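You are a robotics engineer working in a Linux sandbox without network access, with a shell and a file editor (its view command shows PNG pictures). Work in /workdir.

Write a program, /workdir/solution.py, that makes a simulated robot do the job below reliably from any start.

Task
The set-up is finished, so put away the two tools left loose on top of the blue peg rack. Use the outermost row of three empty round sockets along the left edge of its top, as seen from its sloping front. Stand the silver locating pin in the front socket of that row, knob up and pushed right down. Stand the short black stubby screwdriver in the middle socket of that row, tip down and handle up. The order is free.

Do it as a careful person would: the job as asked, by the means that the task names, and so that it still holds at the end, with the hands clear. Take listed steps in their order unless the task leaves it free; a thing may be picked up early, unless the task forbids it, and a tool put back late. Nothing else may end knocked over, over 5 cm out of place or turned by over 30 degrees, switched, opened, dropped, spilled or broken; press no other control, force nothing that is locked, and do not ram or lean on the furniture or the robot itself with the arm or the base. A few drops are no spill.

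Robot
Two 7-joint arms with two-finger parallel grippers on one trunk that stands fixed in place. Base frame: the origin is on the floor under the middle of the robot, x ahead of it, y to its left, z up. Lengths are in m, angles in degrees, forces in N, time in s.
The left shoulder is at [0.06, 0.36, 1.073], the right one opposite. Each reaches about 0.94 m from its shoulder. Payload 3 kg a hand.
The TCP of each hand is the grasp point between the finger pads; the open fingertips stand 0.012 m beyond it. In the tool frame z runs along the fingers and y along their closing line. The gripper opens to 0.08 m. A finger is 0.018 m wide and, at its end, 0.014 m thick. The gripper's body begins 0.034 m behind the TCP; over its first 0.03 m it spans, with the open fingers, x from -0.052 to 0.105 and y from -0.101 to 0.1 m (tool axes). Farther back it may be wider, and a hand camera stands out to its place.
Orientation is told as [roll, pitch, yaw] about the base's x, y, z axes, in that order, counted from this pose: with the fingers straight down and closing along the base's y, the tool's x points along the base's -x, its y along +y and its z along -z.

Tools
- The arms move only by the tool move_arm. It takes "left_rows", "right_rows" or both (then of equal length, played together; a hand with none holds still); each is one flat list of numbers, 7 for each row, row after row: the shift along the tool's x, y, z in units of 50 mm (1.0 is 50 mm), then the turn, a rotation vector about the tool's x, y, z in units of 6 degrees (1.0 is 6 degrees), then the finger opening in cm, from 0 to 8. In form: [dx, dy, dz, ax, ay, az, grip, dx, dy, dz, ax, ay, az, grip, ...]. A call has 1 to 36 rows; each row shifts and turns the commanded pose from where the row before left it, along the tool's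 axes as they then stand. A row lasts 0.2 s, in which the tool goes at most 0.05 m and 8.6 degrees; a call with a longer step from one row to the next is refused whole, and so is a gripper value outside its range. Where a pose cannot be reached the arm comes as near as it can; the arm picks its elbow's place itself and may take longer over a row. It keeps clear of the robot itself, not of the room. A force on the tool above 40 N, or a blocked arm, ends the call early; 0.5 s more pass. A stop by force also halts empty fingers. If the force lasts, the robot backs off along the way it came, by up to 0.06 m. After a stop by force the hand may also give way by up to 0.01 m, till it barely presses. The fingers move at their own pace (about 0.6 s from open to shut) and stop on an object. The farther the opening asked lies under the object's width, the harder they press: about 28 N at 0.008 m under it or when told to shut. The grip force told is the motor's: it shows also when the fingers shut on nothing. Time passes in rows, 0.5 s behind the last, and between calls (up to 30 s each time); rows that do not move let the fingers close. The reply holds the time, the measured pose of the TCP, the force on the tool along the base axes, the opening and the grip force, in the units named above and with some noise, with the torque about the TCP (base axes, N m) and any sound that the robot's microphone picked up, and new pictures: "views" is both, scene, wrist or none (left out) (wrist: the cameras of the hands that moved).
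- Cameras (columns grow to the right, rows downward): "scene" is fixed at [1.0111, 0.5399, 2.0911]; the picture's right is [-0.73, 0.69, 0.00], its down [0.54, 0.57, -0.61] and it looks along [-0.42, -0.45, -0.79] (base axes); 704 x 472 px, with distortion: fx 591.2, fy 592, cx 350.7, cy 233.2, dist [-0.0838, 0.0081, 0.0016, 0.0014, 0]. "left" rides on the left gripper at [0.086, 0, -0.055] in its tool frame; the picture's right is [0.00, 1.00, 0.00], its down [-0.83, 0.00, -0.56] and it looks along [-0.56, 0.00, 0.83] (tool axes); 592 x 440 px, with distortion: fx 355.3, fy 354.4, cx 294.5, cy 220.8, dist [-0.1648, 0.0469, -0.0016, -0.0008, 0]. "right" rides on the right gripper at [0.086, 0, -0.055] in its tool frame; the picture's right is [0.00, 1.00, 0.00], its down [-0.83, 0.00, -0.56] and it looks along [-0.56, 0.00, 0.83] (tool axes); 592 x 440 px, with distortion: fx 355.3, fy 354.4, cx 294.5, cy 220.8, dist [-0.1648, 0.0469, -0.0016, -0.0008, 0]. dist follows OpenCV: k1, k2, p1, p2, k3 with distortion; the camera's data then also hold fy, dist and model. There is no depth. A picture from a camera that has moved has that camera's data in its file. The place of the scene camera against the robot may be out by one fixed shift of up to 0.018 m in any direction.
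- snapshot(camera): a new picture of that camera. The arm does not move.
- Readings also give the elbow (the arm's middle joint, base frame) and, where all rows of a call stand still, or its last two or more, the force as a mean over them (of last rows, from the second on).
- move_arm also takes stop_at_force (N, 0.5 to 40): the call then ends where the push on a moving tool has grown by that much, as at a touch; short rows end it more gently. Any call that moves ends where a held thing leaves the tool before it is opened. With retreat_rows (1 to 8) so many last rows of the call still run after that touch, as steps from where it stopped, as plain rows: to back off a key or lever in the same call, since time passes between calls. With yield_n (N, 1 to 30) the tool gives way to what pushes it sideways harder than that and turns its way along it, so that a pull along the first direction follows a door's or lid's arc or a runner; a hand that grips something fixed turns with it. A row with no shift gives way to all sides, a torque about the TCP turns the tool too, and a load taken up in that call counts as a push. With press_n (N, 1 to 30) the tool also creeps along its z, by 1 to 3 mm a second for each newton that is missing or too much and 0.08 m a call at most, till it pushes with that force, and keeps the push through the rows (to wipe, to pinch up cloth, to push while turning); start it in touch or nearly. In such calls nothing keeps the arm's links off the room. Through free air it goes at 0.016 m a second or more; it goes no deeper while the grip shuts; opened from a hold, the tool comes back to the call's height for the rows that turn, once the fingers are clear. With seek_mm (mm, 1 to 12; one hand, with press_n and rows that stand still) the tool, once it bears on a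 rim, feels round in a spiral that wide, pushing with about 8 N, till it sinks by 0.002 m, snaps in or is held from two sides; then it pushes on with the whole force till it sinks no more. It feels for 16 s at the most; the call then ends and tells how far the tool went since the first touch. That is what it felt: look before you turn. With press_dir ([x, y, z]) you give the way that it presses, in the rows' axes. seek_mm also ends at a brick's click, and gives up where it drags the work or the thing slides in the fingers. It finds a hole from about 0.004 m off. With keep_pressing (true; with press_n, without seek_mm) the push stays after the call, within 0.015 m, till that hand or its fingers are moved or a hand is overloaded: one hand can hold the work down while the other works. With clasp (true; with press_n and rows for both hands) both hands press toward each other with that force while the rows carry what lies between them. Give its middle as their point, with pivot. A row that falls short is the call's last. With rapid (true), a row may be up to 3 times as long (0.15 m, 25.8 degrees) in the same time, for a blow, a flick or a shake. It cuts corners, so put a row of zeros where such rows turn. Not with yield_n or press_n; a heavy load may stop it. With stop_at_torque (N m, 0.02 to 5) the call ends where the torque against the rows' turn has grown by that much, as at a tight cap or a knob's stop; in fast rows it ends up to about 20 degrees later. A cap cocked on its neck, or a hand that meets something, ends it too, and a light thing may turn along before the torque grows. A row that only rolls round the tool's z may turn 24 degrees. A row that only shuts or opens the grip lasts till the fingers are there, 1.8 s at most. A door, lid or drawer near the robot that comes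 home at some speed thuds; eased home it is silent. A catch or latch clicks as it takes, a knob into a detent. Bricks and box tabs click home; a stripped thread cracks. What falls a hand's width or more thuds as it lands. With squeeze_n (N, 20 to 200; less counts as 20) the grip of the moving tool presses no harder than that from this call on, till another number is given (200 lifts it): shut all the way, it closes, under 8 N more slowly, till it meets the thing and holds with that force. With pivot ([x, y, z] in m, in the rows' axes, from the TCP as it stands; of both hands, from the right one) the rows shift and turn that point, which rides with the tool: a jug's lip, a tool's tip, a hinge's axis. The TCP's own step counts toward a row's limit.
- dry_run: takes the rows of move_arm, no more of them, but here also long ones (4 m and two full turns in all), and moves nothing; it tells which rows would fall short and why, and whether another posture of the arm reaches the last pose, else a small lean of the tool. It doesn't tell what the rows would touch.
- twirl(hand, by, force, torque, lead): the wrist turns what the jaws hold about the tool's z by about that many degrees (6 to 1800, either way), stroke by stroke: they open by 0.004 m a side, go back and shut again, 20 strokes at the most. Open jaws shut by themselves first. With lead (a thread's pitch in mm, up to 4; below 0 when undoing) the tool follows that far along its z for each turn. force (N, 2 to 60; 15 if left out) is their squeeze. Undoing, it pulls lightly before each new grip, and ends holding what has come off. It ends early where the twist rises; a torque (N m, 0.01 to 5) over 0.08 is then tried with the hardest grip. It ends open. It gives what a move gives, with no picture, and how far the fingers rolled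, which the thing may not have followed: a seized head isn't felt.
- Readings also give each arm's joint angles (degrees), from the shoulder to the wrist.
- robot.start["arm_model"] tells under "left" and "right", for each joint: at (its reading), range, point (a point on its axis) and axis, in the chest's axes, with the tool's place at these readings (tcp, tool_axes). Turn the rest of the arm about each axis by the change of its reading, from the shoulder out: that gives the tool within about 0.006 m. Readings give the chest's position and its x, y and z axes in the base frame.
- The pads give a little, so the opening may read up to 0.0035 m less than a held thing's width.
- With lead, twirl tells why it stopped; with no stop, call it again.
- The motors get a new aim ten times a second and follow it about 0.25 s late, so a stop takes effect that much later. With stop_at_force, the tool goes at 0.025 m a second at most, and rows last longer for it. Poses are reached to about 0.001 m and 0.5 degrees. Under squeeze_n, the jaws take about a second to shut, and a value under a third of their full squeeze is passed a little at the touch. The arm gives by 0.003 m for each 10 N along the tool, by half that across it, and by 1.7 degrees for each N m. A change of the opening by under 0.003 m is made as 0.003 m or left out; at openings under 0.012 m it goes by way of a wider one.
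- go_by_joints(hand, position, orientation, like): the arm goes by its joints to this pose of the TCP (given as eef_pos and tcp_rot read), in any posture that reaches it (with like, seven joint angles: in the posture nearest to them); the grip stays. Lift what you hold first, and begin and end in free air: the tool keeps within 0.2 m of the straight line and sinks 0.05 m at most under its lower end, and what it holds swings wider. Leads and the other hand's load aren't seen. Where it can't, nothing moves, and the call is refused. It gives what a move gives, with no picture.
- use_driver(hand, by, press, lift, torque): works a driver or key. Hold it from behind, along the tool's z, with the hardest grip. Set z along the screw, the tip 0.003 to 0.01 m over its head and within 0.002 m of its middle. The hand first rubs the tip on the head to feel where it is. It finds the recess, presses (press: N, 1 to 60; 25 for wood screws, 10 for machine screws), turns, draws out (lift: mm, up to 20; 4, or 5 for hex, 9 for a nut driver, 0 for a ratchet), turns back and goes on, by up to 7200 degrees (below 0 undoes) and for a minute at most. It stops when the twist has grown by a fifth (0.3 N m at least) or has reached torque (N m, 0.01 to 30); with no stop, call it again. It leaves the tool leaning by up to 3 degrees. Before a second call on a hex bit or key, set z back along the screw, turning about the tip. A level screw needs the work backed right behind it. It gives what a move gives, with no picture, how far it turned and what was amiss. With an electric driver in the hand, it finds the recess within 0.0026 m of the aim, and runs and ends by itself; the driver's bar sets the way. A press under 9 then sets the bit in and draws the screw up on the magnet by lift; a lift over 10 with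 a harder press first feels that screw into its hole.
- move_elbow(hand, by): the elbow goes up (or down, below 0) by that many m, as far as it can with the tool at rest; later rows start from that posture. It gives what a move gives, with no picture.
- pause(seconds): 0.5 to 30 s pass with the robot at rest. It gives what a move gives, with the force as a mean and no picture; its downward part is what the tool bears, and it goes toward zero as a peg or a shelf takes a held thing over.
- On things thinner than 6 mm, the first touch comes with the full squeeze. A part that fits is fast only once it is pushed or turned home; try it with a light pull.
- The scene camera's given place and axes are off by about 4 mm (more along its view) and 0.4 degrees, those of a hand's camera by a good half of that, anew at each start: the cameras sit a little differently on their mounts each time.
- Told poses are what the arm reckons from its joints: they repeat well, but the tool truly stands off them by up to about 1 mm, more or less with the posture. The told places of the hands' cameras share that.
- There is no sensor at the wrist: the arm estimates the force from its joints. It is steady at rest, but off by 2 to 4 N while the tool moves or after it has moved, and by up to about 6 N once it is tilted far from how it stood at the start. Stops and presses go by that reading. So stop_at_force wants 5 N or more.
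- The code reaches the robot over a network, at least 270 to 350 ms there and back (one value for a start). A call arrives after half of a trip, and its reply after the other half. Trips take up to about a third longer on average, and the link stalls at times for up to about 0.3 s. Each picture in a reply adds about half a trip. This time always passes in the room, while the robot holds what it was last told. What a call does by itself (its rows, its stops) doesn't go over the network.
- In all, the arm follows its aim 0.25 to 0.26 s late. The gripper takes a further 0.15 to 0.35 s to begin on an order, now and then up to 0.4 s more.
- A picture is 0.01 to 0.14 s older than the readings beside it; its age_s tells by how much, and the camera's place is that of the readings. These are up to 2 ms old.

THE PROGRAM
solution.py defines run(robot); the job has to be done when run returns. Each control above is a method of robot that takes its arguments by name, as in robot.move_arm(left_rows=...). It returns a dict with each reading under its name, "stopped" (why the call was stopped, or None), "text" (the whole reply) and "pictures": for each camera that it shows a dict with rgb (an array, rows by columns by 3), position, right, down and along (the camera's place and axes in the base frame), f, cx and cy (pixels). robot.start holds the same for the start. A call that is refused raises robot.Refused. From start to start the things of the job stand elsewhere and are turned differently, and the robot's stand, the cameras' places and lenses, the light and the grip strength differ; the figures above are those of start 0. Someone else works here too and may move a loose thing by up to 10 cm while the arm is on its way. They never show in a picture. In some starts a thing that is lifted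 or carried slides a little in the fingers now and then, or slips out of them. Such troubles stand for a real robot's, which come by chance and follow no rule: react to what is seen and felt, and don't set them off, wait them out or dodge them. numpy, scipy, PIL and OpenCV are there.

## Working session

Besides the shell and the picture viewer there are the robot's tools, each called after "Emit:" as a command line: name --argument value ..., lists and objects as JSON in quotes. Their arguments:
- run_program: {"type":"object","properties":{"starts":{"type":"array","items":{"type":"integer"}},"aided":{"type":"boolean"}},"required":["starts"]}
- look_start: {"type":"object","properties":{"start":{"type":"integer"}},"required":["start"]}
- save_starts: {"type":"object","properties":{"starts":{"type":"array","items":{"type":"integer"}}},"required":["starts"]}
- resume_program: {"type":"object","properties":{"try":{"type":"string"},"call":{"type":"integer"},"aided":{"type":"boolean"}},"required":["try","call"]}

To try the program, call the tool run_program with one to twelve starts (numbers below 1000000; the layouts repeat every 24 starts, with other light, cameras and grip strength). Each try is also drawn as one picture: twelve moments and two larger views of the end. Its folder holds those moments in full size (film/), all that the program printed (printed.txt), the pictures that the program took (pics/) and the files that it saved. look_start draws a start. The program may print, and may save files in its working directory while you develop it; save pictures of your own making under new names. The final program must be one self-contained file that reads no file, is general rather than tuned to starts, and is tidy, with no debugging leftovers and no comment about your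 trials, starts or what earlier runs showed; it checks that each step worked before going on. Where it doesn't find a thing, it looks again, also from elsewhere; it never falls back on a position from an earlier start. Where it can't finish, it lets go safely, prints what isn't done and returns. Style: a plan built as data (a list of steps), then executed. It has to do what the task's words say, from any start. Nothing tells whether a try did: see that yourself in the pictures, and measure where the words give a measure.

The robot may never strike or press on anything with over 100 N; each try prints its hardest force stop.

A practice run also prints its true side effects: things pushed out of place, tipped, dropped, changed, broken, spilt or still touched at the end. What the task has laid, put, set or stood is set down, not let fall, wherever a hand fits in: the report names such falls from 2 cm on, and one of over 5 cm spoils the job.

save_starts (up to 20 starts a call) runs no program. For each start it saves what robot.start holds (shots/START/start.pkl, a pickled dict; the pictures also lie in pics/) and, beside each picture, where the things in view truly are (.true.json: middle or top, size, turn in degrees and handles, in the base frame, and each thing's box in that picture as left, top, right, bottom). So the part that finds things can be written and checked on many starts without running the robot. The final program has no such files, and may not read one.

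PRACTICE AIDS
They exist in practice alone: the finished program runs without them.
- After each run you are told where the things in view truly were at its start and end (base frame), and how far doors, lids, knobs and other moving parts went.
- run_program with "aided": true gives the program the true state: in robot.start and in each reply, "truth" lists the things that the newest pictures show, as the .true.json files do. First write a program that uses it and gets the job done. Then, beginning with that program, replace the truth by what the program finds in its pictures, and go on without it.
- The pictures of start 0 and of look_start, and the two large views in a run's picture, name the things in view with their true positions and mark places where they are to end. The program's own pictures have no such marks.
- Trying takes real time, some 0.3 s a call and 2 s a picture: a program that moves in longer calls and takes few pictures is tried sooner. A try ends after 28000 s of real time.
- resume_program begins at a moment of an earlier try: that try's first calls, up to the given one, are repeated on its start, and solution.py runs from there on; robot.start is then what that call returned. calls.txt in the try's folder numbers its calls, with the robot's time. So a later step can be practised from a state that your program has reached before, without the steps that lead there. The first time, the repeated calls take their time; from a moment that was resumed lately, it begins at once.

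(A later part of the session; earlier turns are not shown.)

```bash
cd /workdir && cat src/h_job.py src/i_plan.py
```

```text
# --------------------------------------------------------------------- job
# The socket is far wider than the screwdriver's shaft, and its wall has six corners. The
# screwdriver stands only if its tip is close to a corner and its shaft leans into that corner.

CORNER_HEADING, CORNER_REACH, LEAN = 210, 12.6 * MM, 2.3
SETTLING = 36                           # rows of rest, after which a shaky stand has given way
DIPS = [place(turn(Z * 137.5 * i), X * 0.33 * MM * i ** 0.5) for i in range(30)]     # a spiral
VIEWPOINTS = np.array([                 # camera and target in the rack's frame
    [(0.04, 0.14, 0.21), (0.1, -0.01, 0)], [(-0.08, 0, 0.24), (0.07, -0.03, 0)],
    [(0.12, 0.12, 0.2), (0.14, -0.06, 0)], [(-0.05, 0.1, 0.17), (0.04, -0.05, 0)],
    [(0.05, 0.02, 0.26), (0.11, -0.06, 0)]])


def raised(pose, by):
    return frame(Z * by) @ pose


def tilt_of(pose):
    return norm(swing(Z, pose[:3, 2]))


def uprighted(pose, origin):
    """A tool's pose swung upright and brought to a point."""
    return frame(origin, swing(pose[:3, 2], Z)) @ turn(rotation_of(pose))


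class Job:
    def __init__(self, robot):
        self.arm = Arm(robot)
        self.sight = Sight(self.arm)
        self.tools = self.sight.tools
        self.held = self.grasp = self.jaws = self.width = None
        self.pin_pushed, self.vain_pushes = False, 0

    @property
    def rack(self):
        return self.sight.rack

    @property
    def held_pose(self):
        return self.arm.pose @ inv(self.grasp)

    def space(self, without=None):
        return Space(self.arm, self.rack, self.sight.others(without))

    def in_rack(self, tool):
        return inv(self.rack) @ self.tools[tool]

    # ---- getting about

    def travel(self, goal):
        """Go to a pose of the hand by a free way."""
        load = shell_of(self.held, inv(self.grasp)) if self.held else NO_LOAD
        opening = max(self.arm.opening, self.arm.width)
        routes = self.space(self.held).routes(self.arm.pose, goal, opening, load)
        route = next(filter(self.arm.reaches, islice(routes, 8)), None)
        if not route:
            raise Setback("there is no free way")
        self.arm.move(*route, step=0.015 if self.held else 0.025)

    def carry(self, pose):
        """Bring the held tool to a pose, and make sure that it has come along."""
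        self.travel(pose @ self.grasp)
        self.check_hold()
        self.tools[self.held] = self.held_pose

    def check_hold(self):
        if self.arm.width < 2.5 * MM:
            raise Setback(f"the {self.held.name} is not in the fingers")

    def rise(self):
        """Leave the top, so far that the fingers pass over whatever stands on it."""
        hand, opening, space = self.arm.pose, self.arm.width, self.space()
        if space.above(place(hand, finger_points(opening))) > 0.08:
            return
        ways = [[backed(hand, back), raised(backed(hand, back), up)]
                for back, up in ((0.05, 0.04), (0.02, 0.07), (0.08, 0), (0.05, 0), (0, 0.04))]
        ways.sort(key=lambda way: -min(4 * MM, *(space.room(pose, opening) for pose in path_through(way, 0.01))))
        for way in islice(filter(self.arm.reaches, ways), 1):
            self.arm.move(*way, step=0.015)

    # ---- looking

    def views(self):
        """Pictures of the top, one from each viewpoint that can be reached."""
        self.rise()
        for eye, target in VIEWPOINTS:
            space = self.space()
            hands = [hand for hand in hands_for_view(place(self.rack, eye), place(self.rack, target))
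                     if space.room(hand, OPEN) > 0.02 and self.arm.stretch(hand) < 0.99]
            try:
                self.travel(min(hands, key=lambda hand: max(0.93, self.arm.stretch(hand))))
            except (Setback, ValueError):
                continue
            if self.arm.opening != OPEN:
                self.arm.grip(OPEN)
            yield self.sight.view()

    def find_rack(self):
        pictures = self.arm.robot.start["pictures"]
        guesses = [self.sight.search_rack([View(pictures[name])]) for name in ("scene", "left")]
        self.sight.rack = max(guesses, key=lambda guess: guess[0])[1]
        views = []
        for view in self.views():
            views.append(view)
            self.sight.rack = self.sight.search_rack(views)[1]
            if len(views) > 1 and self.sight.fit_rack(views, drift=4):
                return self.find_tools(views)
        raise Setback("the rack is not to be seen")

    def find_tools(self, views=()):
        """Find both tools anew, from as many sides as it takes."""
        views, more = list(views), self.views()
        missing = [DRIVER, PIN]
        while missing:
            if len(views) > 1:
                missing = [tool for tool in missing if not self.sight.find(tool, views[-3:])]
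            if missing:
                view = next(more, None)
                if not view:
                    self.tools.pop(missing[0], None)
                    raise Setback(f"the {missing[0].name} is not to be seen")
                views.append(view)

    # ---- taking and putting

    def choose(self, tool, moves):
        """The first of some moves that the arm can make from where it is."""
        for move in moves:
            pick, put = (pose @ move.grip.grasp for pose in (self.tools[tool], move.goal))
            sunk = max(0, self.rack[2, 3] - move.goal[2, 3])
            come = next(self.space().routes(self.arm.pose, backed(pick), move.grip.opening), None)
            go = come and next(self.space(tool).routes(
                raised(pick, self.lift_for(tool)), raised(put, sunk + 0.015), 0.036,
                shell_of(tool, inv(move.grip.grasp))), None)
            if go and self.arm.reaches([*come, pick, *go, put]):
                return move

    def lift_for(self, tool):
        return 0.015 + max(0, -self.in_rack(tool)[2, 3])

    def take(self, tool, grip):
        """Look at a tool from close by, grip it and lift it clear."""
        planned = self.tools[tool]
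        self.arm.opening = grip.opening
        self.travel(backed(planned @ grip.grasp))
        view = self.sight.view()
        self.sight.fit_rack([view])
        if not self.sight.confirm(tool, [view]) or apart(planned, self.tools[tool]) > 6 * MM:
            raise Setback(f"the {tool.name} is no longer where it was")
        hand = self.tools[tool] @ grip.grasp
        self.arm.move(backed(hand, APPROACH - 5 * MM))
        if self.arm.go([hand], 5 * MM, stop_at_force=12):
            raise Setback(f"the fingers met something on the way to the {tool.name}")
        self.arm.move(hand)
        self.held, self.jaws = tool, grip.opening
        self.grasp = inv(self.tools[tool]) @ self.arm.pose
        self.arm.grip(0)
        self.width = self.arm.width
        self.check_hold()
        self.arm.move(raised(self.arm.pose, self.lift_for(tool)), step=8 * MM)
        self.check_hold()

    def look_at_hold(self, slack=HELD_FAST, mouths=MOUTHS):
        view = self.sight.view()
        self.grasp = self.sight.grasp_of(self.held, self.grasp, view, slack)
        if abs(self.arm.width - self.width) > 3 * MM:
            raise Setback(f"the {self.held.name} has slid out of its grip")
        self.sight.fit_rack([view], mouths)
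        return view

    def correct_range(self, view, too_high):
        """A picture tells the direction of the held tool well, but a touch tells its range."""
        pose = view.hand @ inv(self.grasp)
        sight_line = pose[:3, 3] - view.eye
        self.grasp = inv(frame(-sight_line * too_high / sight_line[2]) @ pose) @ view.hand

    def let_go(self):
        self.tools[self.held] = self.held_pose
        self.held = None
        self.arm.grip(self.jaws)
        self.arm.move(backed(self.arm.pose), step=0.012)

    def set_down(self, pose):
        self.carry(raised(pose, 0.012))
        self.arm.feel(-Z * 0.025)
        self.let_go()

    def put_aside(self):
        """Put the held tool down on a free spot of the top, close by and away from the edge."""
        tool, space = self.held, self.space(self.held)
        spots = Planner(tool, space, None).spots
        feet = place(spots, Z * tool.holds[0, 0]) - Z * BELLY
        if tool is PIN:
            spots = np.array([uprighted(self.held_pose, foot) for foot in feet])
        ways = [self.arm.off(spot @ self.grasp) for spot in spots]
        order = np.argsort(ways + 4 * np.maximum(place(inv(self.rack), feet)[:, 1], 0))
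        usable = (spot for spot in spots[order]
                  if space.effort(spot @ self.grasp, self.jaws) < np.inf)
        low = max(0, 0.015 - space.above(shell_of(tool, self.held_pose)))
        self.arm.move(raised(self.arm.pose, low), step=8 * MM)
        for spot in islice(usable, 4):
            with suppress(Setback):
                return self.set_down(spot)
            self.check_hold()
        self.arm.feel(-Z * 0.1)
        self.let_go()

    def recover(self):
        """Free the hand without letting anything fall, and see anew where the tools are."""
        for _ in range(3):
            with suppress(Setback, self.arm.robot.Refused):
                self.arm.rest()
                if self.held and self.arm.width > 2.5 * MM:
                    self.put_aside()
                self.tools.pop(self.held, None)
                self.held = None
                return self.find_tools()

    def relay(self, tool, move):
        """Lay a tool down anew, where it can be taken better."""
        self.take(tool, move.grip)
        self.set_down(move.goal)
        if not self.sight.confirm(tool, [self.sight.view()]):
            self.find_tools()

    def fetch(self, tool, goals):
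        """Take a tool in a grip that suits its goal; return that goal."""
        for _ in range(4):
            move = self.choose(tool, Planner(tool, self.space(tool), goals).moves(self.tools[tool]))
            if not move:
                break
            if move.final:
                self.take(tool, move.grip)
                self.look_at_hold(JUST_GRIPPED)
                return move.goal
            self.relay(tool, move)
        raise Setback(f"the hand cannot bring the {tool.name} to its socket")

    # ---- the pin

    def pin_goals(self, grasp):
        return [self.rack @ frame(FRONT - Z * PIN_DEPTH, Z * spin) for spin in range(0, 360, 30)]

    def driver_out_of_the_way(self):
        """Whether the pin can be put in, and the screwdriver be taken afterwards."""
        if self.pin_in_socket():
            return True
        seated, driver = self.pin_goals(None)[0], self.tools[DRIVER]
        return (distance_to(cylinders_of(PIN, seated), shell_of(DRIVER, driver)) > 2 * MM
                and any(grips_on(DRIVER, driver, ANYHOW, Space(self.arm, self.rack, {PIN: seated})))
                and any(Planner(PIN, self.space(PIN), self.pin_goals).moves(self.tools[PIN])))

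    def move_driver_aside(self):
        planner = Planner(DRIVER, self.space(DRIVER), self.driver_goals)
        front = place(self.rack, FRONT)
        planner.spots = np.array([spot for spot in planner.spots
                                  if norm(shell_of(DRIVER, spot) - front, axis=1).min() > 0.035])
        pose = self.tools[DRIVER]
        move = self.choose(DRIVER, ranked(planner.by_spot(pose, 30, 0) + planner.by_spot(pose, 30, 1)))
        if not move:
            raise Setback("the screwdriver cannot be moved aside")
        self.relay(DRIVER, move)

    def pin_in_socket(self):
        pose = self.in_rack(PIN)
        return (norm(pose[:2, 3] - FRONT[:2]) < 5 * MM and pose[2, 3] < -6 * MM
                and tilt_of(pose) < 12 and self.vain_pushes < 2)

    def enter_socket(self):
        """Dip the pin here and there; dragged over the rim, it would tilt in the fingers."""
        view = self.look_at_hold()
        for dip in DIPS:
            above = uprighted(self.held_pose, place(self.rack, FRONT + dip + Z * 2.5 * MM))
            self.arm.move(raised(above, 0.01) @ self.grasp, above @ self.grasp, step=5 * MM)
            self.arm.feel(-Z * 9 * MM, step=0.3 * MM)
            self.check_hold()
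            if self.depth_of_held() > 2 * MM:
                return
            if self.depth_of_held() > -2 * MM:
                self.correct_range(view, -self.depth_of_held() / 2)
        raise Setback("the pin has not found the socket")

    def insert_pin(self):
        goal = self.fetch(PIN, self.pin_goals)
        self.pin_pushed, self.vain_pushes = False, 0
        self.carry(raised(goal, PIN_DEPTH + 0.015))
        self.enter_socket()
        self.arm.feel(-Z * 0.03, force=20)
        self.let_go()
        if not self.sight.confirm(PIN, [self.sight.view()], IN_SOCKET):
            self.find_tools()

    def depth_of_held(self):
        return self.rack[2, 3] - self.held_pose[2, 3]

    def pin_right_down(self):
        return self.pin_pushed

    def push_pin(self):
        """Push on the knob with the shut fingers; they feel where it comes to rest."""
        knob, space = place(self.tools[PIN], Z * PIN_LENGTH), self.space(PIN)
        tips = frame(-Z * FINGERTIP)
        hands = [frame(knob + Z * 5 * MM) @ hand_at((0, 0, 0, x, y, twist)) @ tips
                 for x, y in product((0, -8, 8), repeat=2) for twist in range(-200, 101, 15)]
        hand = min(hands, key=lambda hand: space.effort(hand, 0) + space.effort(raised(hand, -0.015), 0)
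                   + tilt_of(hand @ HAND_DOWN) / 8 + self.arm.off(hand) * 4)
        self.travel(raised(hand, 0.02))
        self.arm.grip(0)
        self.arm.move(hand, step=0.01)
        touched = self.arm.feel(-Z * 0.045, force=31)
        depth = self.rack[2, 3] + PIN_LENGTH - place(self.arm.pose, Z * FINGERTIP)[2]
        self.pin_pushed = touched and abs(depth - PIN_DEPTH) < 3 * MM
        self.vain_pushes += not self.pin_pushed
        self.arm.move(raised(hand, 0.045), step=0.012)
        self.arm.grip(0.05)
        self.tools[PIN] = uprighted(self.tools[PIN], place(self.rack, FRONT - Z * depth))
        if not self.sight.confirm(PIN, [self.sight.view()], IN_SOCKET):
            self.find_tools()

    # ---- the screwdriver

    def leaning(self, grasp, reach, height):
        """The screwdriver leaning toward the corner, the jaws closing along that line."""
        spin = -90 - np.degrees(np.arctan2(-grasp[1, 2], -grasp[0, 2]))
        return (self.rack @ frame(MIDDLE, Z * CORNER_HEADING) @ frame((reach, 0, height), Y * LEAN)
                @ turn(Z * spin))

    def driver_goals(self, grasp):
        return [self.leaning(grasp, CORNER_REACH - SOCKET_DEPTH * np.tan(np.radians(LEAN)), -SOCKET_DEPTH)]

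    def driver_stands(self):
        pose = self.in_rack(DRIVER)
        return norm(pose[:2, 3] - MIDDLE[:2]) < 0.016 and pose[2, 3] < -0.02 and tilt_of(pose) < 9

    def gauge_tip(self):
        """Find the tip in the hand: by a picture, and by a touch on the socket's floor."""
        self.arm.move(self.leaning(self.grasp, 0.022, 5 * MM) @ self.grasp, step=8 * MM)
        view = self.look_at_hold(mouths=MOUTHS[1:2])
        self.arm.move(self.leaning(self.grasp, 5 * MM, 5 * MM) @ self.grasp,
                      self.leaning(self.grasp, 5 * MM, 3 * MM - SOCKET_DEPTH) @ self.grasp, step=8 * MM)
        touched = self.arm.feel(-Z * 0.01, step=0.3 * MM)
        too_high = SOCKET_DEPTH - self.depth_of_held()
        if not touched or abs(too_high) > 2.5 * MM:
            raise Setback("the tip has not found the socket's floor")
        self.correct_range(view, too_high)

    def lean_into_corner(self):
        """Edge along the floor until the shaft bears on the corner, and press the tip down."""
        toward = (self.rack @ turn(Z * CORNER_HEADING))[:3, 0]
        goal = self.driver_goals(self.grasp)[0]
        short = frame(Z * 0.7 * MM - toward * 1.5 * MM) @ goal
        self.arm.move(raised(self.arm.pose, 2 * MM), short @ self.grasp, step=2 * MM)
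        free = self.arm.force
        for _ in range(30):
            miss, push = (goal - self.held_pose)[:3, 3], free - self.arm.force
            ahead = miss @ toward
            if ahead > -0.6 * MM and (ahead > 1.5 * MM or push @ toward < 6):
                step = toward * 0.5 * MM + (miss - toward * ahead) / 2
            elif miss[2] < -0.3 * MM or push @ -Z < 4:
                step = -Z * 0.6 * MM
            else:
                return
            self.arm.go([frame(step) @ self.arm.pose])
        raise Setback("the screwdriver has not come to rest in the socket")

    def stand_driver(self):
        self.fetch(DRIVER, self.driver_goals)
        self.carry(self.leaning(self.grasp, 0.022, 0.015))
        self.look_at_hold()
        self.gauge_tip()
        self.lean_into_corner()
        self.arm.grip(self.arm.width + 5 * MM)
        self.let_go()
        self.arm.rest(SETTLING)
        self.find_tools()


# -------------------------------------------------------------------- plan

Step = namedtuple("Step", "aim reached action tries")
PLAN = [
    Step("the rack and the tools found", lambda job: len(job.tools) == 2, Job.find_rack, 3),
    Step("the screwdriver out of the pin's way", Job.driver_out_of_the_way, Job.move_driver_aside, 4),
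    Step("the pin stood in the front socket", Job.pin_in_socket, Job.insert_pin, 6),
    Step("the pin pushed right down", Job.pin_right_down, Job.push_pin, 6),
    Step("the screwdriver stood in the middle socket", Job.driver_stands, Job.stand_driver, 8),
]


def run(robot):
    """Work on the first step that is not reached, until all are or one has no tries left."""
    job = Job(robot)
    tries = {step: step.tries for step in PLAN}
    while step := next((step for step in PLAN if not step.reached(job)), None):
        if not tries[step]:
            print("Not done:", "; ".join(each.aim for each in PLAN[PLAN.index(step):]))
            return
        tries[step] -= 1
        try:
            step.action(job)
            if not step.reached(job):
                print(f"Not yet {step.aim}: the check has failed")
        except (Setback, robot.Refused) as setback:
            print(f"Not yet {step.aim}: {setback}")
            job.recover()
    print("Done: the pin and the screwdriver stand in their sockets.")
```

```bash
cd /workdir && cat src/d_space.py src/e_grips.py
```

```text
# -------------------------------------------------------------- free space

APPROACH = 0.05
NO_LOAD = np.zeros((0, 3))


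def backed(hand, by=APPROACH):
    return hand @ frame(-Z * by)


def cylinders_of(tool, pose):
    """A tool as cylinders (one end, the other end, radius)."""
    return np.array([np.r_[place(pose, Z * low), place(pose, Z * high), radius]
                     for low, high, radius in tool.hull])


def shell_of(tool, pose):
    """A tool as points on its surface."""
    around = np.exp(2j * np.pi * np.arange(8) / 8)
    return place(pose, [(radius * w.real, radius * w.imag, along)
                        for low, high, radius in tool.hull for w in around
                        for along in np.linspace(low, high, int((high - low) / 0.012) + 2)])


def distance_to(cylinders, points):
    start, end, radius = cylinders[:, :3], cylinders[:, 3:6], cylinders[:, 6]
    middle, axis = (start + end) / 2, unit(end - start)
    along = points @ axis.T - (middle * axis).sum(1)
    square = (points ** 2).sum(1)[:, None] - 2 * points @ middle.T + (middle ** 2).sum(1)
    across = np.sqrt(np.maximum(square - along ** 2, 0)) - radius
    along = np.abs(along) - norm(end - start, axis=1) / 2
    return np.hypot(np.maximum(along, 0), np.maximum(across, 0)).min()


class Space:
    """The room that the arm's length, the rack, its fixtures and some tools leave."""

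    def __init__(self, arm, rack, tools):
        self.arm = arm
        self.rack = rack
        self.into_rack = inv(rack)
        self.cylinders = np.vstack([FIXTURES] + [cylinders_of(tool, self.into_rack @ pose)
                                                 for tool, pose in tools.items()])

    def beside(self, points):
        """Distance of points from all that stands or lies on the rack."""
        return distance_to(self.cylinders, place(self.into_rack, points))

    def above(self, points):
        """Distance of points from the rack's body."""
        local = place(self.into_rack, points)
        return np.maximum(local[:, 2], local[:, 1] - TOP[1, 1]).min()

    def room(self, hand, opening, load=NO_LOAD):
        """Room around the hand; finger tips and load, which work at the top, get a discount."""
        body = place(hand, HAND_BODY)
        tips = place(hand, np.vstack([finger_points(opening), load]))
        return min(self.beside(np.vstack([body, tips])), self.above(body),
                   self.above(tips) + 6 * MM)

    def effort(self, hand, opening):
        """How awkward it is to come to a pose along the fingers; infinite if it can't be."""
        way = [backed(hand, by) for by in (0, APPROACH / 2, APPROACH)]
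        stretch, twist = self.arm.stretch(np.array(way)).max(), numbers_of(hand)[5]
        if stretch > 0.998 or self.above(place(hand, finger_points(opening))) < 2 * MM:
            return np.inf
        room = min(self.room(pose, opening) for pose in way)
        if room < 4 * MM:
            return np.inf
        return (max(0, stretch - 0.93) * 40 + max(0, 9 - room / MM) * 0.6
                + max(0, abs(twist + 55) - 130) * 0.05)

    def routes(self, start, goal, opening, load=NO_LOAD):
        """Free ways between two poses, the straightest first; a load stays above the rack."""
        ends = min(self.room(pose, opening, load) for pose in (start, goal))
        margin = np.clip(0.9 * ends, 2 * MM, 10 * MM)
        chance = np.random.default_rng(0)
        for spread in np.linspace(0, 1, 300):
            shifts = chance.uniform((-0.15, -0.03, 0), (0.08, 0.2, 0.15), (2, 3)) * spread
            vias = frame(shifts @ self.rack[:3, :3].T) @ np.array([start, goal])
            if len(load) and not all(map(self.catches, place(vias, load.mean(0)))):
                continue
            path = path_through([start, *vias, goal], 0.01, 6)
            if self.arm.stretch(np.array(path)).max() < 1 and all(
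                    self.room(hand, opening, load) > margin for hand in path):
                yield [*vias, goal]

    def catches(self, point):
        """Whether a thing that slips at this point lands softly on the top."""
        x, y, z = place(self.into_rack, point)
        return TOP[0, 0] < x < TOP[1, 0] and y < TOP[1, 1] - 0.01 and z < 0.1


# --------------------------------------------------------- grips and moves

Style = namedtuple("Style", "slants holds skews")   # slant: of the fingers against the tool
Grip = namedtuple("Grip", "cost grasp opening")     # grasp: the hand in the tool's frame
Move = namedtuple("Move", "cost grip goal final")

RELAY_COST = 3
FROM_ABOVE = Style((0, 12, -12, 24, -24, 36, -36), (0, 1), (0,))
UPRIGHTING = Style((48, 42, 55, 62), (0,), (0,))
ANYHOW = Style((82, -82, 67, -67, 97, -97, 52, -52, 112, -112, 125, -125), range(5), (0, 20, -20))


def ranked(options):
    return sorted((each for each in options if each.cost < np.inf), key=lambda each: each.cost)


def lying(tool, spot, heading):
    """The pose of a tool that lies with its main hold over a spot of the top."""
    along = tool.holds[0, 0]
    return frame(spot + Z * BELLY, Z * heading) @ turn(Y * (90 - tool.dip)) @ frame(-Z * along)


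def grips_on(tool, pose, style, space):
    """The grips of a style on a tool as it lies or stands, the plainest first."""
    holds = [hold for hold in style.holds if hold < len(tool.holds)]
    options = np.array(list(product(holds, style.slants, np.arange(0, 360, 7.5), style.skews)))
    hold, slant, spin, skew = options.T[..., None]
    along, width = tool.holds[hold[:, 0].astype(int)].T
    hands = pose @ turn(Z * spin) @ frame(Z * along[:, None], X * skew) @ turn(Y * (180 - slant))
    lopsided, stretch = abs(hands[:, 2, 1]), space.arm.stretch(hands)
    plain = (abs(abs(slant) - style.slants[0]) / 25 + (hold > 0) + abs(skew) / 5)[:, 0]
    plain += 7 * lopsided
    usable = (hands[:, 2, 2] < -0.6) & (lopsided < 0.4) & (stretch < 1)
    order = np.argsort(plain + np.maximum(stretch - 0.93, 0) * 40)
    own = cylinders_of(tool, pose)
    for i in order[usable[order]]:
        grips = []
        for extra, opening in enumerate(width[i] + np.array([21, 13]) * MM):
            short = max(0, 3.5 * MM - space.above(place(hands[i], finger_points(opening))))
            hand = frame(Z * short) @ hands[i]
            if short < 10 * MM and distance_to(own, place(hand, HAND_BODY)) > 3 * MM:
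                cost = plain[i] + extra + space.effort(hand, opening)
                grips.append(Grip(cost, inv(pose) @ hand, opening))
        yield from ranked(grips)[:1]


class Planner:
    """Finds the moves that bring a tool to its goal, if need be by way of spots on the top."""

    def __init__(self, tool, space, goals):
        self.tool = tool
        self.space = space
        self.goals = goals          # for a grasp, the poses in which the tool may end
        self.costs = {}
        self.spots = []
        for x, y, heading in product((0.045, 0.07, 0.1, 0.125, 0.15), (0.022, -0.005, -0.035),
                                     range(0, 360, 20)):
            spot = lying(tool, np.array([x, y, 0]), heading)
            belly = place(spot, Z * tool.holds[0, 0] + Z * np.array([[-0.025], [0], [0.015]]))
            if (norm(belly[:, None, :2] - SOCKETS[:, :2], axis=2).min() > 0.022
                    and space.beside(shell_of(tool, space.rack @ spot)) > 0.012):
                self.spots.append(space.rack @ spot)
        self.spots = np.array(self.spots)

    def upright(self, pose):
        return self.tool is PIN and pose[2, 2] > 0.7

    def direct(self, pose, count):
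        style = FROM_ABOVE if self.upright(pose) else UPRIGHTING
        choices = (ranked(
            Move(grip.cost + self.space.effort(goal @ grip.grasp, grip.opening), grip, goal, True)
            for goal in self.goals(grip.grasp))[:2]
            for grip in grips_on(self.tool, pose, style, self.space))
        return ranked(sum(islice(filter(None, choices), count), []))

    def by_spot(self, pose, count, more):
        """Moves to a spot from which the goal is reached with so many more spots."""
        moves = []
        for grip in islice(grips_on(self.tool, pose, ANYHOW, self.space), count):
            hands = self.spots @ grip.grasp
            for i in np.flatnonzero(self.space.arm.stretch(hands) < 0.995):
                cost = grip.cost + RELAY_COST + self.onward(i, more)
                if cost < np.inf:
                    cost += self.space.effort(hands[i], grip.opening)
                    moves.append(Move(cost, grip, self.spots[i], False))
        return ranked(moves)

    def onward(self, spot, more):
        if (spot, more) not in self.costs:
            pose = self.spots[spot]
            moves = self.by_spot(pose, 3, more - 1) if more else self.direct(pose, 2)
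            self.costs[spot, more] = moves[0].cost if moves else np.inf
        return self.costs[spot, more]

    def moves(self, pose):
        """First moves, the best first."""
        direct = self.direct(pose, 12)
        yield from (move for move in direct[:12] if move.cost < 6)
        if not self.upright(pose):
            direct = ranked(direct[:12] + self.by_spot(pose, 40, 0)[:12])
            yield from (move for move in direct if move.cost < 14)
            direct = ranked(direct + self.by_spot(pose, 40, 1)[:12])
        yield from direct
```

```bash
cd /workdir && cat src/f_vision.py src/g_sight.py
```

```text
# ------------------------------------------------------------------ vision
# Things are found by their edges. An edge point has a direction across it, toward the side
# that is stronger in one of two tones: dark (sockets, screwdriver, rubber) or bare metal.

Edges = namedtuple("Edges", "points inward tone")
DARK, METAL = 0, 1
TONES = np.array([(0, -0.5, -0.5), (1.5, 0, -1)], np.float32)       # from red, green, blue


def joined(parts):
    return Edges(*map(np.concatenate, zip(*parts)))


def chosen(edges, which):
    return Edges(*(field[which] for field in edges))


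def moved(pose, edges):
    return Edges(place(pose, edges.points), edges.inward @ pose[:3, :3].T, edges.tone)


def ring_edges(centre, radius, eye, dark_side, count=36):
    """The edge of a level circle; dark_side(outward) points from it toward its dark side."""
    angles = 2 * np.pi * np.arange(count)[:, None] / count
    outward = np.cos(angles) * X + np.sin(angles) * Y
    points = centre + radius * outward
    across = unit(np.cross(np.cross(Z, outward), points - eye))
    across *= np.sign((across * dark_side(outward)).sum(1, keepdims=True))
    return Edges(points, across, np.full(count, DARK)), outward


class Discs:
    """Dark level discs, such as the mouths of sockets."""

    def __init__(self, discs):
        self.discs = discs

    def edges(self, eye):
        return joined(ring_edges(centre, radius, eye, np.negative)[0]
                      for centre, radius in self.discs)


class Turned:
    """The look of a turned part, or of one that is nearly so. Sizes are in millimetres.

    profile: (along, half width); metal: the stretch that is bare; borders: (along, side) where
    black lies to that side; sections: (along, thickness over width, squareness, centre x, y).
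    """

    def __init__(self, profile, metal, borders, sections=((0, 1, 2, 0, 0),)):
        self.profile, self.metal, self.borders = np.array(profile) * MM, np.array(metal) * MM, borders
        self.sections = np.array(sections) * (MM, 1, 1, MM, MM)
        angles = np.linspace(0, 2 * np.pi, 49)
        points, normals = [], []
        for a, b in zip(self.profile, self.profile[1:]):
            along, radius = np.linspace(a, b, int(norm(b - a) / (2.5 * MM)) + 2).T[..., None]
            flat, power, x, y = self.section(along)
            radius = (radius + 1e-5) / self.size(np.cos(angles), np.sin(angles), flat, power)
            strip = np.dstack([x + radius * np.cos(angles), y + radius * np.sin(angles),
                               along + 0 * angles])
            around = np.roll(strip[:, :-1], -1, 1) - np.roll(strip[:, :-1], 1, 1)
            around = np.concatenate([around, around[:, :1]], 1)
            points.append(strip)
            normals.append(unit(np.cross(around, strip[-1] - strip[0])))
        self.points, self.normals = np.concatenate(points), np.concatenate(normals)

    def section(self, along):
        return [np.interp(along, self.sections[:, 0], column) for column in self.sections.T[1:]]

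    @staticmethod
    def size(x, y, flat, power):
        """The half width of the section that goes through a point."""
        return (abs(x / flat) ** power + abs(y) ** power) ** (1 / power)

    def covers(self, points, eye):
        """Whether the part itself hides these points of its surface."""
        probes = points[:, None] + unit(eye - points)[:, None] * np.arange(3, 70, 4)[:, None] * MM
        flat, power, x, y = self.section(probes[..., 2])
        size = self.size(probes[..., 0] - x, probes[..., 1] - y, flat, power)
        return (size < np.interp(probes[..., 2], *self.profile.T, left=0, right=0) - 0.1 * MM).any(1)

    def edges(self, eye):
        """The outline, where the surface turns away from the eye, and the borders of bands."""
        facing = (self.normals * unit(eye - self.points)).sum(-1)
        parts = []
        for axis in (0, 1):
            a, b = [tuple([slice(None)] * axis + [cut]) for cut in (slice(-1), slice(1, None))]
            turns = facing[a] * facing[b] < 0
            share = (facing[a][turns] / (facing[a] - facing[b])[turns])[:, None]
            points, normals = (field[a][turns] * (1 - share) + field[b][turns] * share
                               for field in (self.points, self.normals))
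            bare = (points[:, 2] > self.metal[0]) & (points[:, 2] < self.metal[1])
            parts.append(Edges(points, -unit(normals), np.where(bare, METAL, DARK)))
        outline = joined(parts)
        cells = np.round(np.c_[outline.points / (2.5 * MM), outline.inward * 0.7])
        parts = [chosen(outline, np.unique(cells, axis=0, return_index=True)[1])]
        for along, side in self.borders:
            radius = np.interp(along * MM, *self.profile.T)
            ring, outward = ring_edges(Z * along * MM, radius, eye, lambda _: Z * side,
                                       max(16, int(radius / MM * 4)))
            parts.append(chosen(ring, (outward * unit(eye - ring.points)).sum(1) > 0.2))
        edges = joined(parts)
        return chosen(edges, ~self.covers(edges.points, eye))


class View:
    """One picture, with the pose of its camera."""

    def __init__(self, picture):
        axes = np.array([picture["right"], picture["down"], picture["along"]]).T
        self.told = frame(picture["position"], Rotation.from_matrix(axes).as_rotvec(degrees=True))
        self.camera = self.told
        self.focal = np.array([picture["f"], picture["fy"]])
        self.centre = np.array([picture["cx"], picture["cy"]])
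        self.lens = picture["dist"]
        self.tones = cv2.GaussianBlur(np.float32(picture["rgb"]) @ TONES.T, (0, 0), 0.7)
        self.nearest = np.full(self.tones.shape[:2], np.inf, np.float32)
        self.hand, self.fingers = None, []

    @property
    def eye(self):
        return self.camera[:3, 3]

    def project(self, points):
        """Column, row and depth of points."""
        x, y, depth = np.moveaxis((points - self.eye) @ self.camera[:3, :3], -1, 0)
        x, y = (np.clip(side / np.maximum(depth, MM), -1.5, 1.5) for side in (x, y))
        k1, k2, p1, p2, k3 = self.lens
        square, mixed = x * x + y * y, 2 * x * y
        gain = 1 + square * (k1 + square * (k2 + square * k3))
        return (self.focal[0] * (x * gain + p1 * mixed + p2 * (square + 2 * x * x)) + self.centre[0],
                self.focal[1] * (y * gain + p2 * mixed + p1 * (square + 2 * y * y)) + self.centre[1],
                depth)

    def pixel_size(self, points):
        return ((points - self.eye) @ self.camera[:3, 2] / self.focal[0])[..., None]

    def screen(self, bodies):
        """Note which convex bodies, each given by points, stand in the view."""
        self.nearest[:] = np.inf
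        shapes = [self.project(body) for body in bodies]
        for u, v, depth in sorted(shapes, key=lambda shape: -shape[2].mean()):
            if depth.min() > 0.01:
                hull = cv2.convexHull(np.int32(np.c_[u, v].round()))
                cv2.fillConvexPoly(self.nearest, hull, float(depth.mean()))

    def cell(self, u, v):
        rows, columns = self.nearest.shape
        return np.clip(v + 0.5, 0, rows - 1).astype(int), np.clip(u + 0.5, 0, columns - 1).astype(int)

    def shows(self, points):
        u, v, depth = self.project(points)
        rows, columns = self.nearest.shape
        return ((u > 4) & (u < columns - 5) & (v > 4) & (v < rows - 5) & (depth > 0.02)
                & (depth < self.nearest[self.cell(u, v)]) & (points[..., 2] > RACK_HEIGHT - 5 * MM))

    def edges_of(self, look, pose):
        return moved(pose, look.edges(place(inv(pose), self.eye)))

    def contrast(self, edges, shifts, span):
        """How well edges match the picture, from 0 to 1, at each of many shifts."""
        points = edges.points + shifts[:, None]
        step = edges.inward * self.pixel_size(edges.points) * span
        inner, outer = (self.tones[(*self.cell(*self.project(points + side * step)[:2]), edges.tone)]
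                        for side in (1, -1))
        rise = inner - outer
        return (np.maximum(rise / (abs(rise) + 25), -0.3) * self.shows(points)).mean(1)

    def crossings(self, edges, reach):
        """The three strongest steps of tone across each edge: offsets in pixels, strengths."""
        offsets = np.arange(-reach - 1, reach + 1.1, 0.5)
        step = edges.inward * self.pixel_size(edges.points)
        u, v, _ = self.project(edges.points[:, None] + offsets[:, None] * step[:, None])
        tone = map_coordinates(self.tones, [v, u, edges.tone[:, None] + 0 * u], order=1, mode="nearest")
        slope = (tone[:, 3:] - tone[:, :-3]) / 1.5
        before, peak, after = slope[:, :-2], slope[:, 1:-1], slope[:, 2:]
        strength = np.where((peak > before) & (peak >= after) & (peak > 2), peak, 0)
        place_of = offsets[1:-4] + 0.75 + 0.25 * (before - after) / np.minimum(before - 2 * peak + after, -1e-3)
        best = np.argsort(-strength, axis=1)[:, :3]
        return np.take_along_axis(place_of, best, 1), np.take_along_axis(strength, best, 1)


def search(look, seeds, shifts, views, count, span=2.5):
    """The best matching poses among seeds, each tried at many shifts."""
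    found = []
    for seed in seeds:
        outlines = [view.edges_of(look, seed) for view in views]
        scores = sum(view.contrast(chosen(edges, slice(None, None, 1 + len(edges.tone) // 60)), shifts, span)
                     for view, edges in zip(views, outlines))
        found.append((scores.max() / len(views), frame(shifts[scores.argmax()]) @ seed))
    return sorted(found, key=lambda each: -each[0])[:count]


Fit = namedtuple("Fit", "pose mount spread score seen")


def changed(pose, change):
    """A pose shifted (millimetres) and turned (degrees) along its own axes."""
    return pose @ frame(change[:3] * MM, change[3:6])


def fit(look, pose, views, spread, mount, reach=7):
    """Draw a pose, and the camera on its mount, to the edges in the pictures.

    spread is the covariance of twelve changes, of the pose and of the mount. Each edge may
    also be blurred to its dark side, by one common amount.
    """
    stiffness = block_diag(inv(spread), 1 / 0.5 ** 2)
    change = np.zeros(13)
    for scatters in ((reach / 2, reach / 3, 1.5), (2, 1.5, 1), (1, 0.7, 0.7)):
        now, parts = changed(pose, change), []
        for view in views:
            view.camera = view.told @ changed(mount, change[6:])
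            edges = view.edges_of(look, now)
            edges = chosen(edges, view.shows(edges.points))
            levers = [np.c_[own.inward * MM, np.radians(np.cross(own.points, own.inward))]
                      for own in (moved(inv(now), edges), moved(inv(view.camera), edges))]
            rates = np.c_[levers[0], -levers[1]] / view.pixel_size(edges.points)
            parts.append((np.c_[rates, edges.tone == DARK], *view.crossings(edges, reach)))
        rates, offsets, strengths = map(np.concatenate, zip(*parts))
        offsets += (rates[:, :12] @ change[:12])[:, None]
        for scatter in np.repeat(scatters, 3):
            misses = offsets - (rates @ change)[:, None]
            likely = strengths / (strengths + 12) * np.exp(-0.5 * (misses / scatter) ** 2)
            weights = likely / (likely.sum(1, keepdims=True) + 0.25) / (2 * scatter) ** 2
            information = stiffness + rates.T * weights.sum(1) @ rates
            change = np.linalg.solve(information, rates.T @ (weights * offsets).sum(1))
    return Fit(changed(pose, change), changed(mount, change[6:]), inv(information)[:12, :12],
               likely.max(1).sum() / (len(likely) + 20), len(likely))


# ------------------------------------------------------------------- sight

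MOUTHS = [(centre, 14.3 * MM) for centre in SOCKETS]
BOLT_HEADS = [(np.array([x, y, 57]) * MM, 18.5 * MM) for x, y in BOLTS]
LOOKS = {
    PIN: Turned([(0, 0), (0, 12.3), (2, 13.5), (24, 13.5), (25.3, 16.5), (38, 16.5), (41.6, 9.2),
                 (44.6, 7.2), (56.8, 7.2), (60, 14.2), (62.5, 16.6), (66.8, 15.8), (68, 8), (68, 0)],
                (-1, 69), [(11.8, 1), (13.7, -1)]),
    DRIVER: Turned([(0, 0), (0, 0.9), (3.7, 2.95), (43.5, 2.95), (43.6, 7), (44.5, 11.8), (46, 13.6),
                    (52, 12.7), (56, 13), (61, 15.5), (69, 16.8), (86.7, 17.1), (91.5, 14.3),
                    (94.3, 7), (94.8, 0)], (16, 43), [(15.8, -1)],
                   [(43.5, 1, 2, 0, 0), (43.6, 0.94, 2.6, -0.55, -0.4)])}

ON_TOP = (4, 4, 0.5, 0.7, 0.7, 6)      # slack of a pose: shifts in millimetres, turns in degrees
IN_SOCKET = (3, 3, 3, 4, 4, 4)
SLID, JUST_GRIPPED, HELD_FAST = (3, 1.5, 3, 3, 4, 1.5), (1, 1, 1, 1.5, 1, 1.5), (0.6, 0.5, 0.6, 0.5, 0.3, 0.5)
LIKENESS = 0.18                         # the least score of a true match


def grid(half, step):
    ticks = np.arange(-half, half + step / 2, step) * MM
    return np.array(list(product(ticks, ticks, [0])))


def spread_of(slack, pivot=np.eye(4), mount=(0.02, 0.01)):
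    """The covariance for slack along and about the axes of a pivot, and for the camera's mount."""
    axes = pivot[:3, :3]
    levers = block_diag(axes, axes, np.eye(6))
    levers[:3, 3:6] = np.radians(np.cross(pivot[:3, 3] / MM, axes.T).T)
    return levers * np.r_[slack, np.repeat(mount, 3)] ** 2 @ levers.T


def rests_of(tool):
    """The ways in which a tool may stand or lie on the rack: poses, shifts and slack."""
    tiles = np.array(list(product(np.arange(-0.02, 0.25, 0.06), np.arange(-0.14, 0.05, 0.06), [0])))
    headings = range(0, 360, 15)
    yield [lying(tool, tile, heading) for tile in tiles for heading in headings], grid(30, 3), ON_TOP
    if tool is PIN:
        yield frame(tiles), grid(30, 2), ON_TOP
        yield [frame(socket - Z * depth * MM) for socket in SOCKETS
               for depth in range(4, 25, 2)], grid(0, 1), IN_SOCKET
    else:
        yield [frame(socket - Z * depth * MM, Z * heading) @ turn(Y * tilt)
               for socket in SOCKETS for heading in headings
               for tilt, depth in ((2, 26), (42, 24), (50, 17), (60, 9), (68, 3))], grid(13.5, 3), IN_SOCKET


def rims_of(cylinder):
    ends, radius = cylinder[:6].reshape(2, 1, 3), cylinder[6]
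    around = turn(swing(Z, unit(ends[1, 0] - ends[0, 0]))) @ turn(Z * np.arange(0, 360, 30)[:, None])
    return (ends + place(around, X * radius)).reshape(-1, 3)


def apart(pose, other):
    """The distance between two poses of a tool, at its farther end."""
    return norm(place(pose - other, [Z * 0, Z * 0.08]), axis=1).max()


def best_of(fits):
    return max(fits, key=lambda each: each.score)


class Sight:
    """What the pictures tell: where the rack, the camera on its mount and the tools are."""

    def __init__(self, arm):
        self.arm = arm
        self.rack = None
        self.mount = np.eye(4)
        self.spread = spread_of((5, 5, 3, 0, 0, 2), mount=(2, 0.25))
        self.tools = {}

    def view(self):
        view = View(self.arm.robot.snapshot(camera="left")["pictures"]["left"])
        view.hand = self.arm.pose
        view.fingers = np.split(place(view.hand, finger_points(self.arm.width)), 2)
        return view

    def prepare(self, views, tools):
        """Tell views of the camera's true place and of what stands in their way."""
        bodies = [place(self.rack, rims_of(each)) for each in FIXTURES[:10]]
        bodies += [rims_of(each) for tool, pose in tools.items() for each in cylinders_of(tool, pose)]
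        for view in views:
            view.camera = view.told @ self.mount
            view.screen(bodies + view.fingers)

    def others(self, tool):
        return {other: pose for other, pose in self.tools.items() if other is not tool}

    def search_rack(self, views):
        """Score and rough pose of the rack, by its sockets and bolts, anywhere in reach."""
        seeds = [frame((x, y, RACK_HEIGHT), Z * yaw) for x in np.arange(0.5, 0.85, 0.06)
                 for y in np.arange(-0.05, 0.35, 0.06) for yaw in (0, -7, 7)]
        return search(Discs(MOUTHS + BOLT_HEADS), seeds, grid(30, 3), views, 1)[0]

    def fit_rack(self, views, mouths=MOUTHS, drift=0.5):
        """Refine the rack's pose; the arm's own errors let it drift from view to view."""
        self.prepare(views, self.tools)
        spread = self.spread + spread_of((drift, drift, 0.2, 0.01, 0.01, 0.05))
        found = fit(Discs(mouths), self.rack, views, spread, self.mount)
        if found.score < LIKENESS:
            return False
        self.rack, self.mount, self.spread = found.pose, found.mount, found.spread
        return True

    def fit_tool(self, tool, pose, views, slack, pivot=None):
        pivot = frame(place(pose, Z * 0.045)) if pivot is None else pivot
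        return fit(LOOKS[tool], pose, views, spread_of(slack, inv(pose) @ pivot), self.mount)

    def has_room(self, pose):
        """Whether a tool could be there: on the top and clear of the fixtures."""
        belly = place(inv(self.rack) @ pose, Z * 0.06)
        on_top = ((TOP[0] < belly[:2]) & (belly[:2] < TOP[1])).all()
        return on_top and distance_to(FIXTURES, belly[None]) > 8 * MM

    def find(self, tool, views):
        """Search the whole top for a tool; a match at a new place has to stand out."""
        self.prepare(views, self.others(tool))
        fits = []
        for seeds, shifts, slack in rests_of(tool):
            found = search(LOOKS[tool], self.rack @ np.array(seeds), shifts @ self.rack[:3, :3].T,
                           views, 40)
            poses = [pose for _, pose in found if self.has_room(pose)][:8]
            poses = [self.fit_tool(tool, pose, views, slack).pose for pose in poses]
            fits += [self.fit_tool(tool, pose, views, slack) for pose in poses]
        best = best_of(fits)
        rivals = [each.score for each in fits if apart(each.pose, best.pose) > 0.02]
        unmoved = tool in self.tools and apart(best.pose, self.tools[tool]) < 0.01
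        if best.score < (0.75 * LIKENESS if unmoved else max([LIKENESS, *np.multiply(rivals, 1.3)])):
            return False
        self.tools[tool] = best.pose
        return True

    def confirm(self, tool, views, slack=ON_TOP):
        """Refine the pose of a tool; tell whether it is still there."""
        self.prepare(views, self.others(tool))
        pose = self.tools[tool]
        near = search(LOOKS[tool], [pose], grid(4, 1), views, 1)[0][1]
        found = best_of(self.fit_tool(tool, seed, views, slack) for seed in (pose, near))
        if found.score < LIKENESS:
            return False
        self.tools[tool] = found.pose
        return True

    def grasp_of(self, tool, grasp, view, slack):
        """The hand's pose in the frame of the held tool, which may have slid in the fingers."""
        self.prepare([view], {})
        seeds = view.hand @ turn(list(product((0, -5, 5), range(-30, 31, 5), [0]))) @ inv(grasp)
        along = np.arange(-19.5, 20, 1.5)
        shifts = MM * np.array(list(product(along, np.arange(-6, 7, 1.5), along))) @ view.hand[:3, :3].T
        slid = best_of(self.fit_tool(tool, pose, [view], SLID, view.hand)
                       for _, pose in search(LOOKS[tool], seeds, shifts, [view], 8, 3))
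        slid = self.fit_tool(tool, slid.pose, [view], SLID, view.hand)
        kept = self.fit_tool(tool, view.hand @ inv(grasp), [view], slack, view.hand)
        found = kept if kept.score > 0.75 * slid.score else slid
        if found.score < LIKENESS * (0.7 if found is kept else 1):
            raise Setback(f"the {tool.name} is not to be made out in the hand")
        self.tools[tool] = found.pose
        return inv(found.pose) @ view.hand
```

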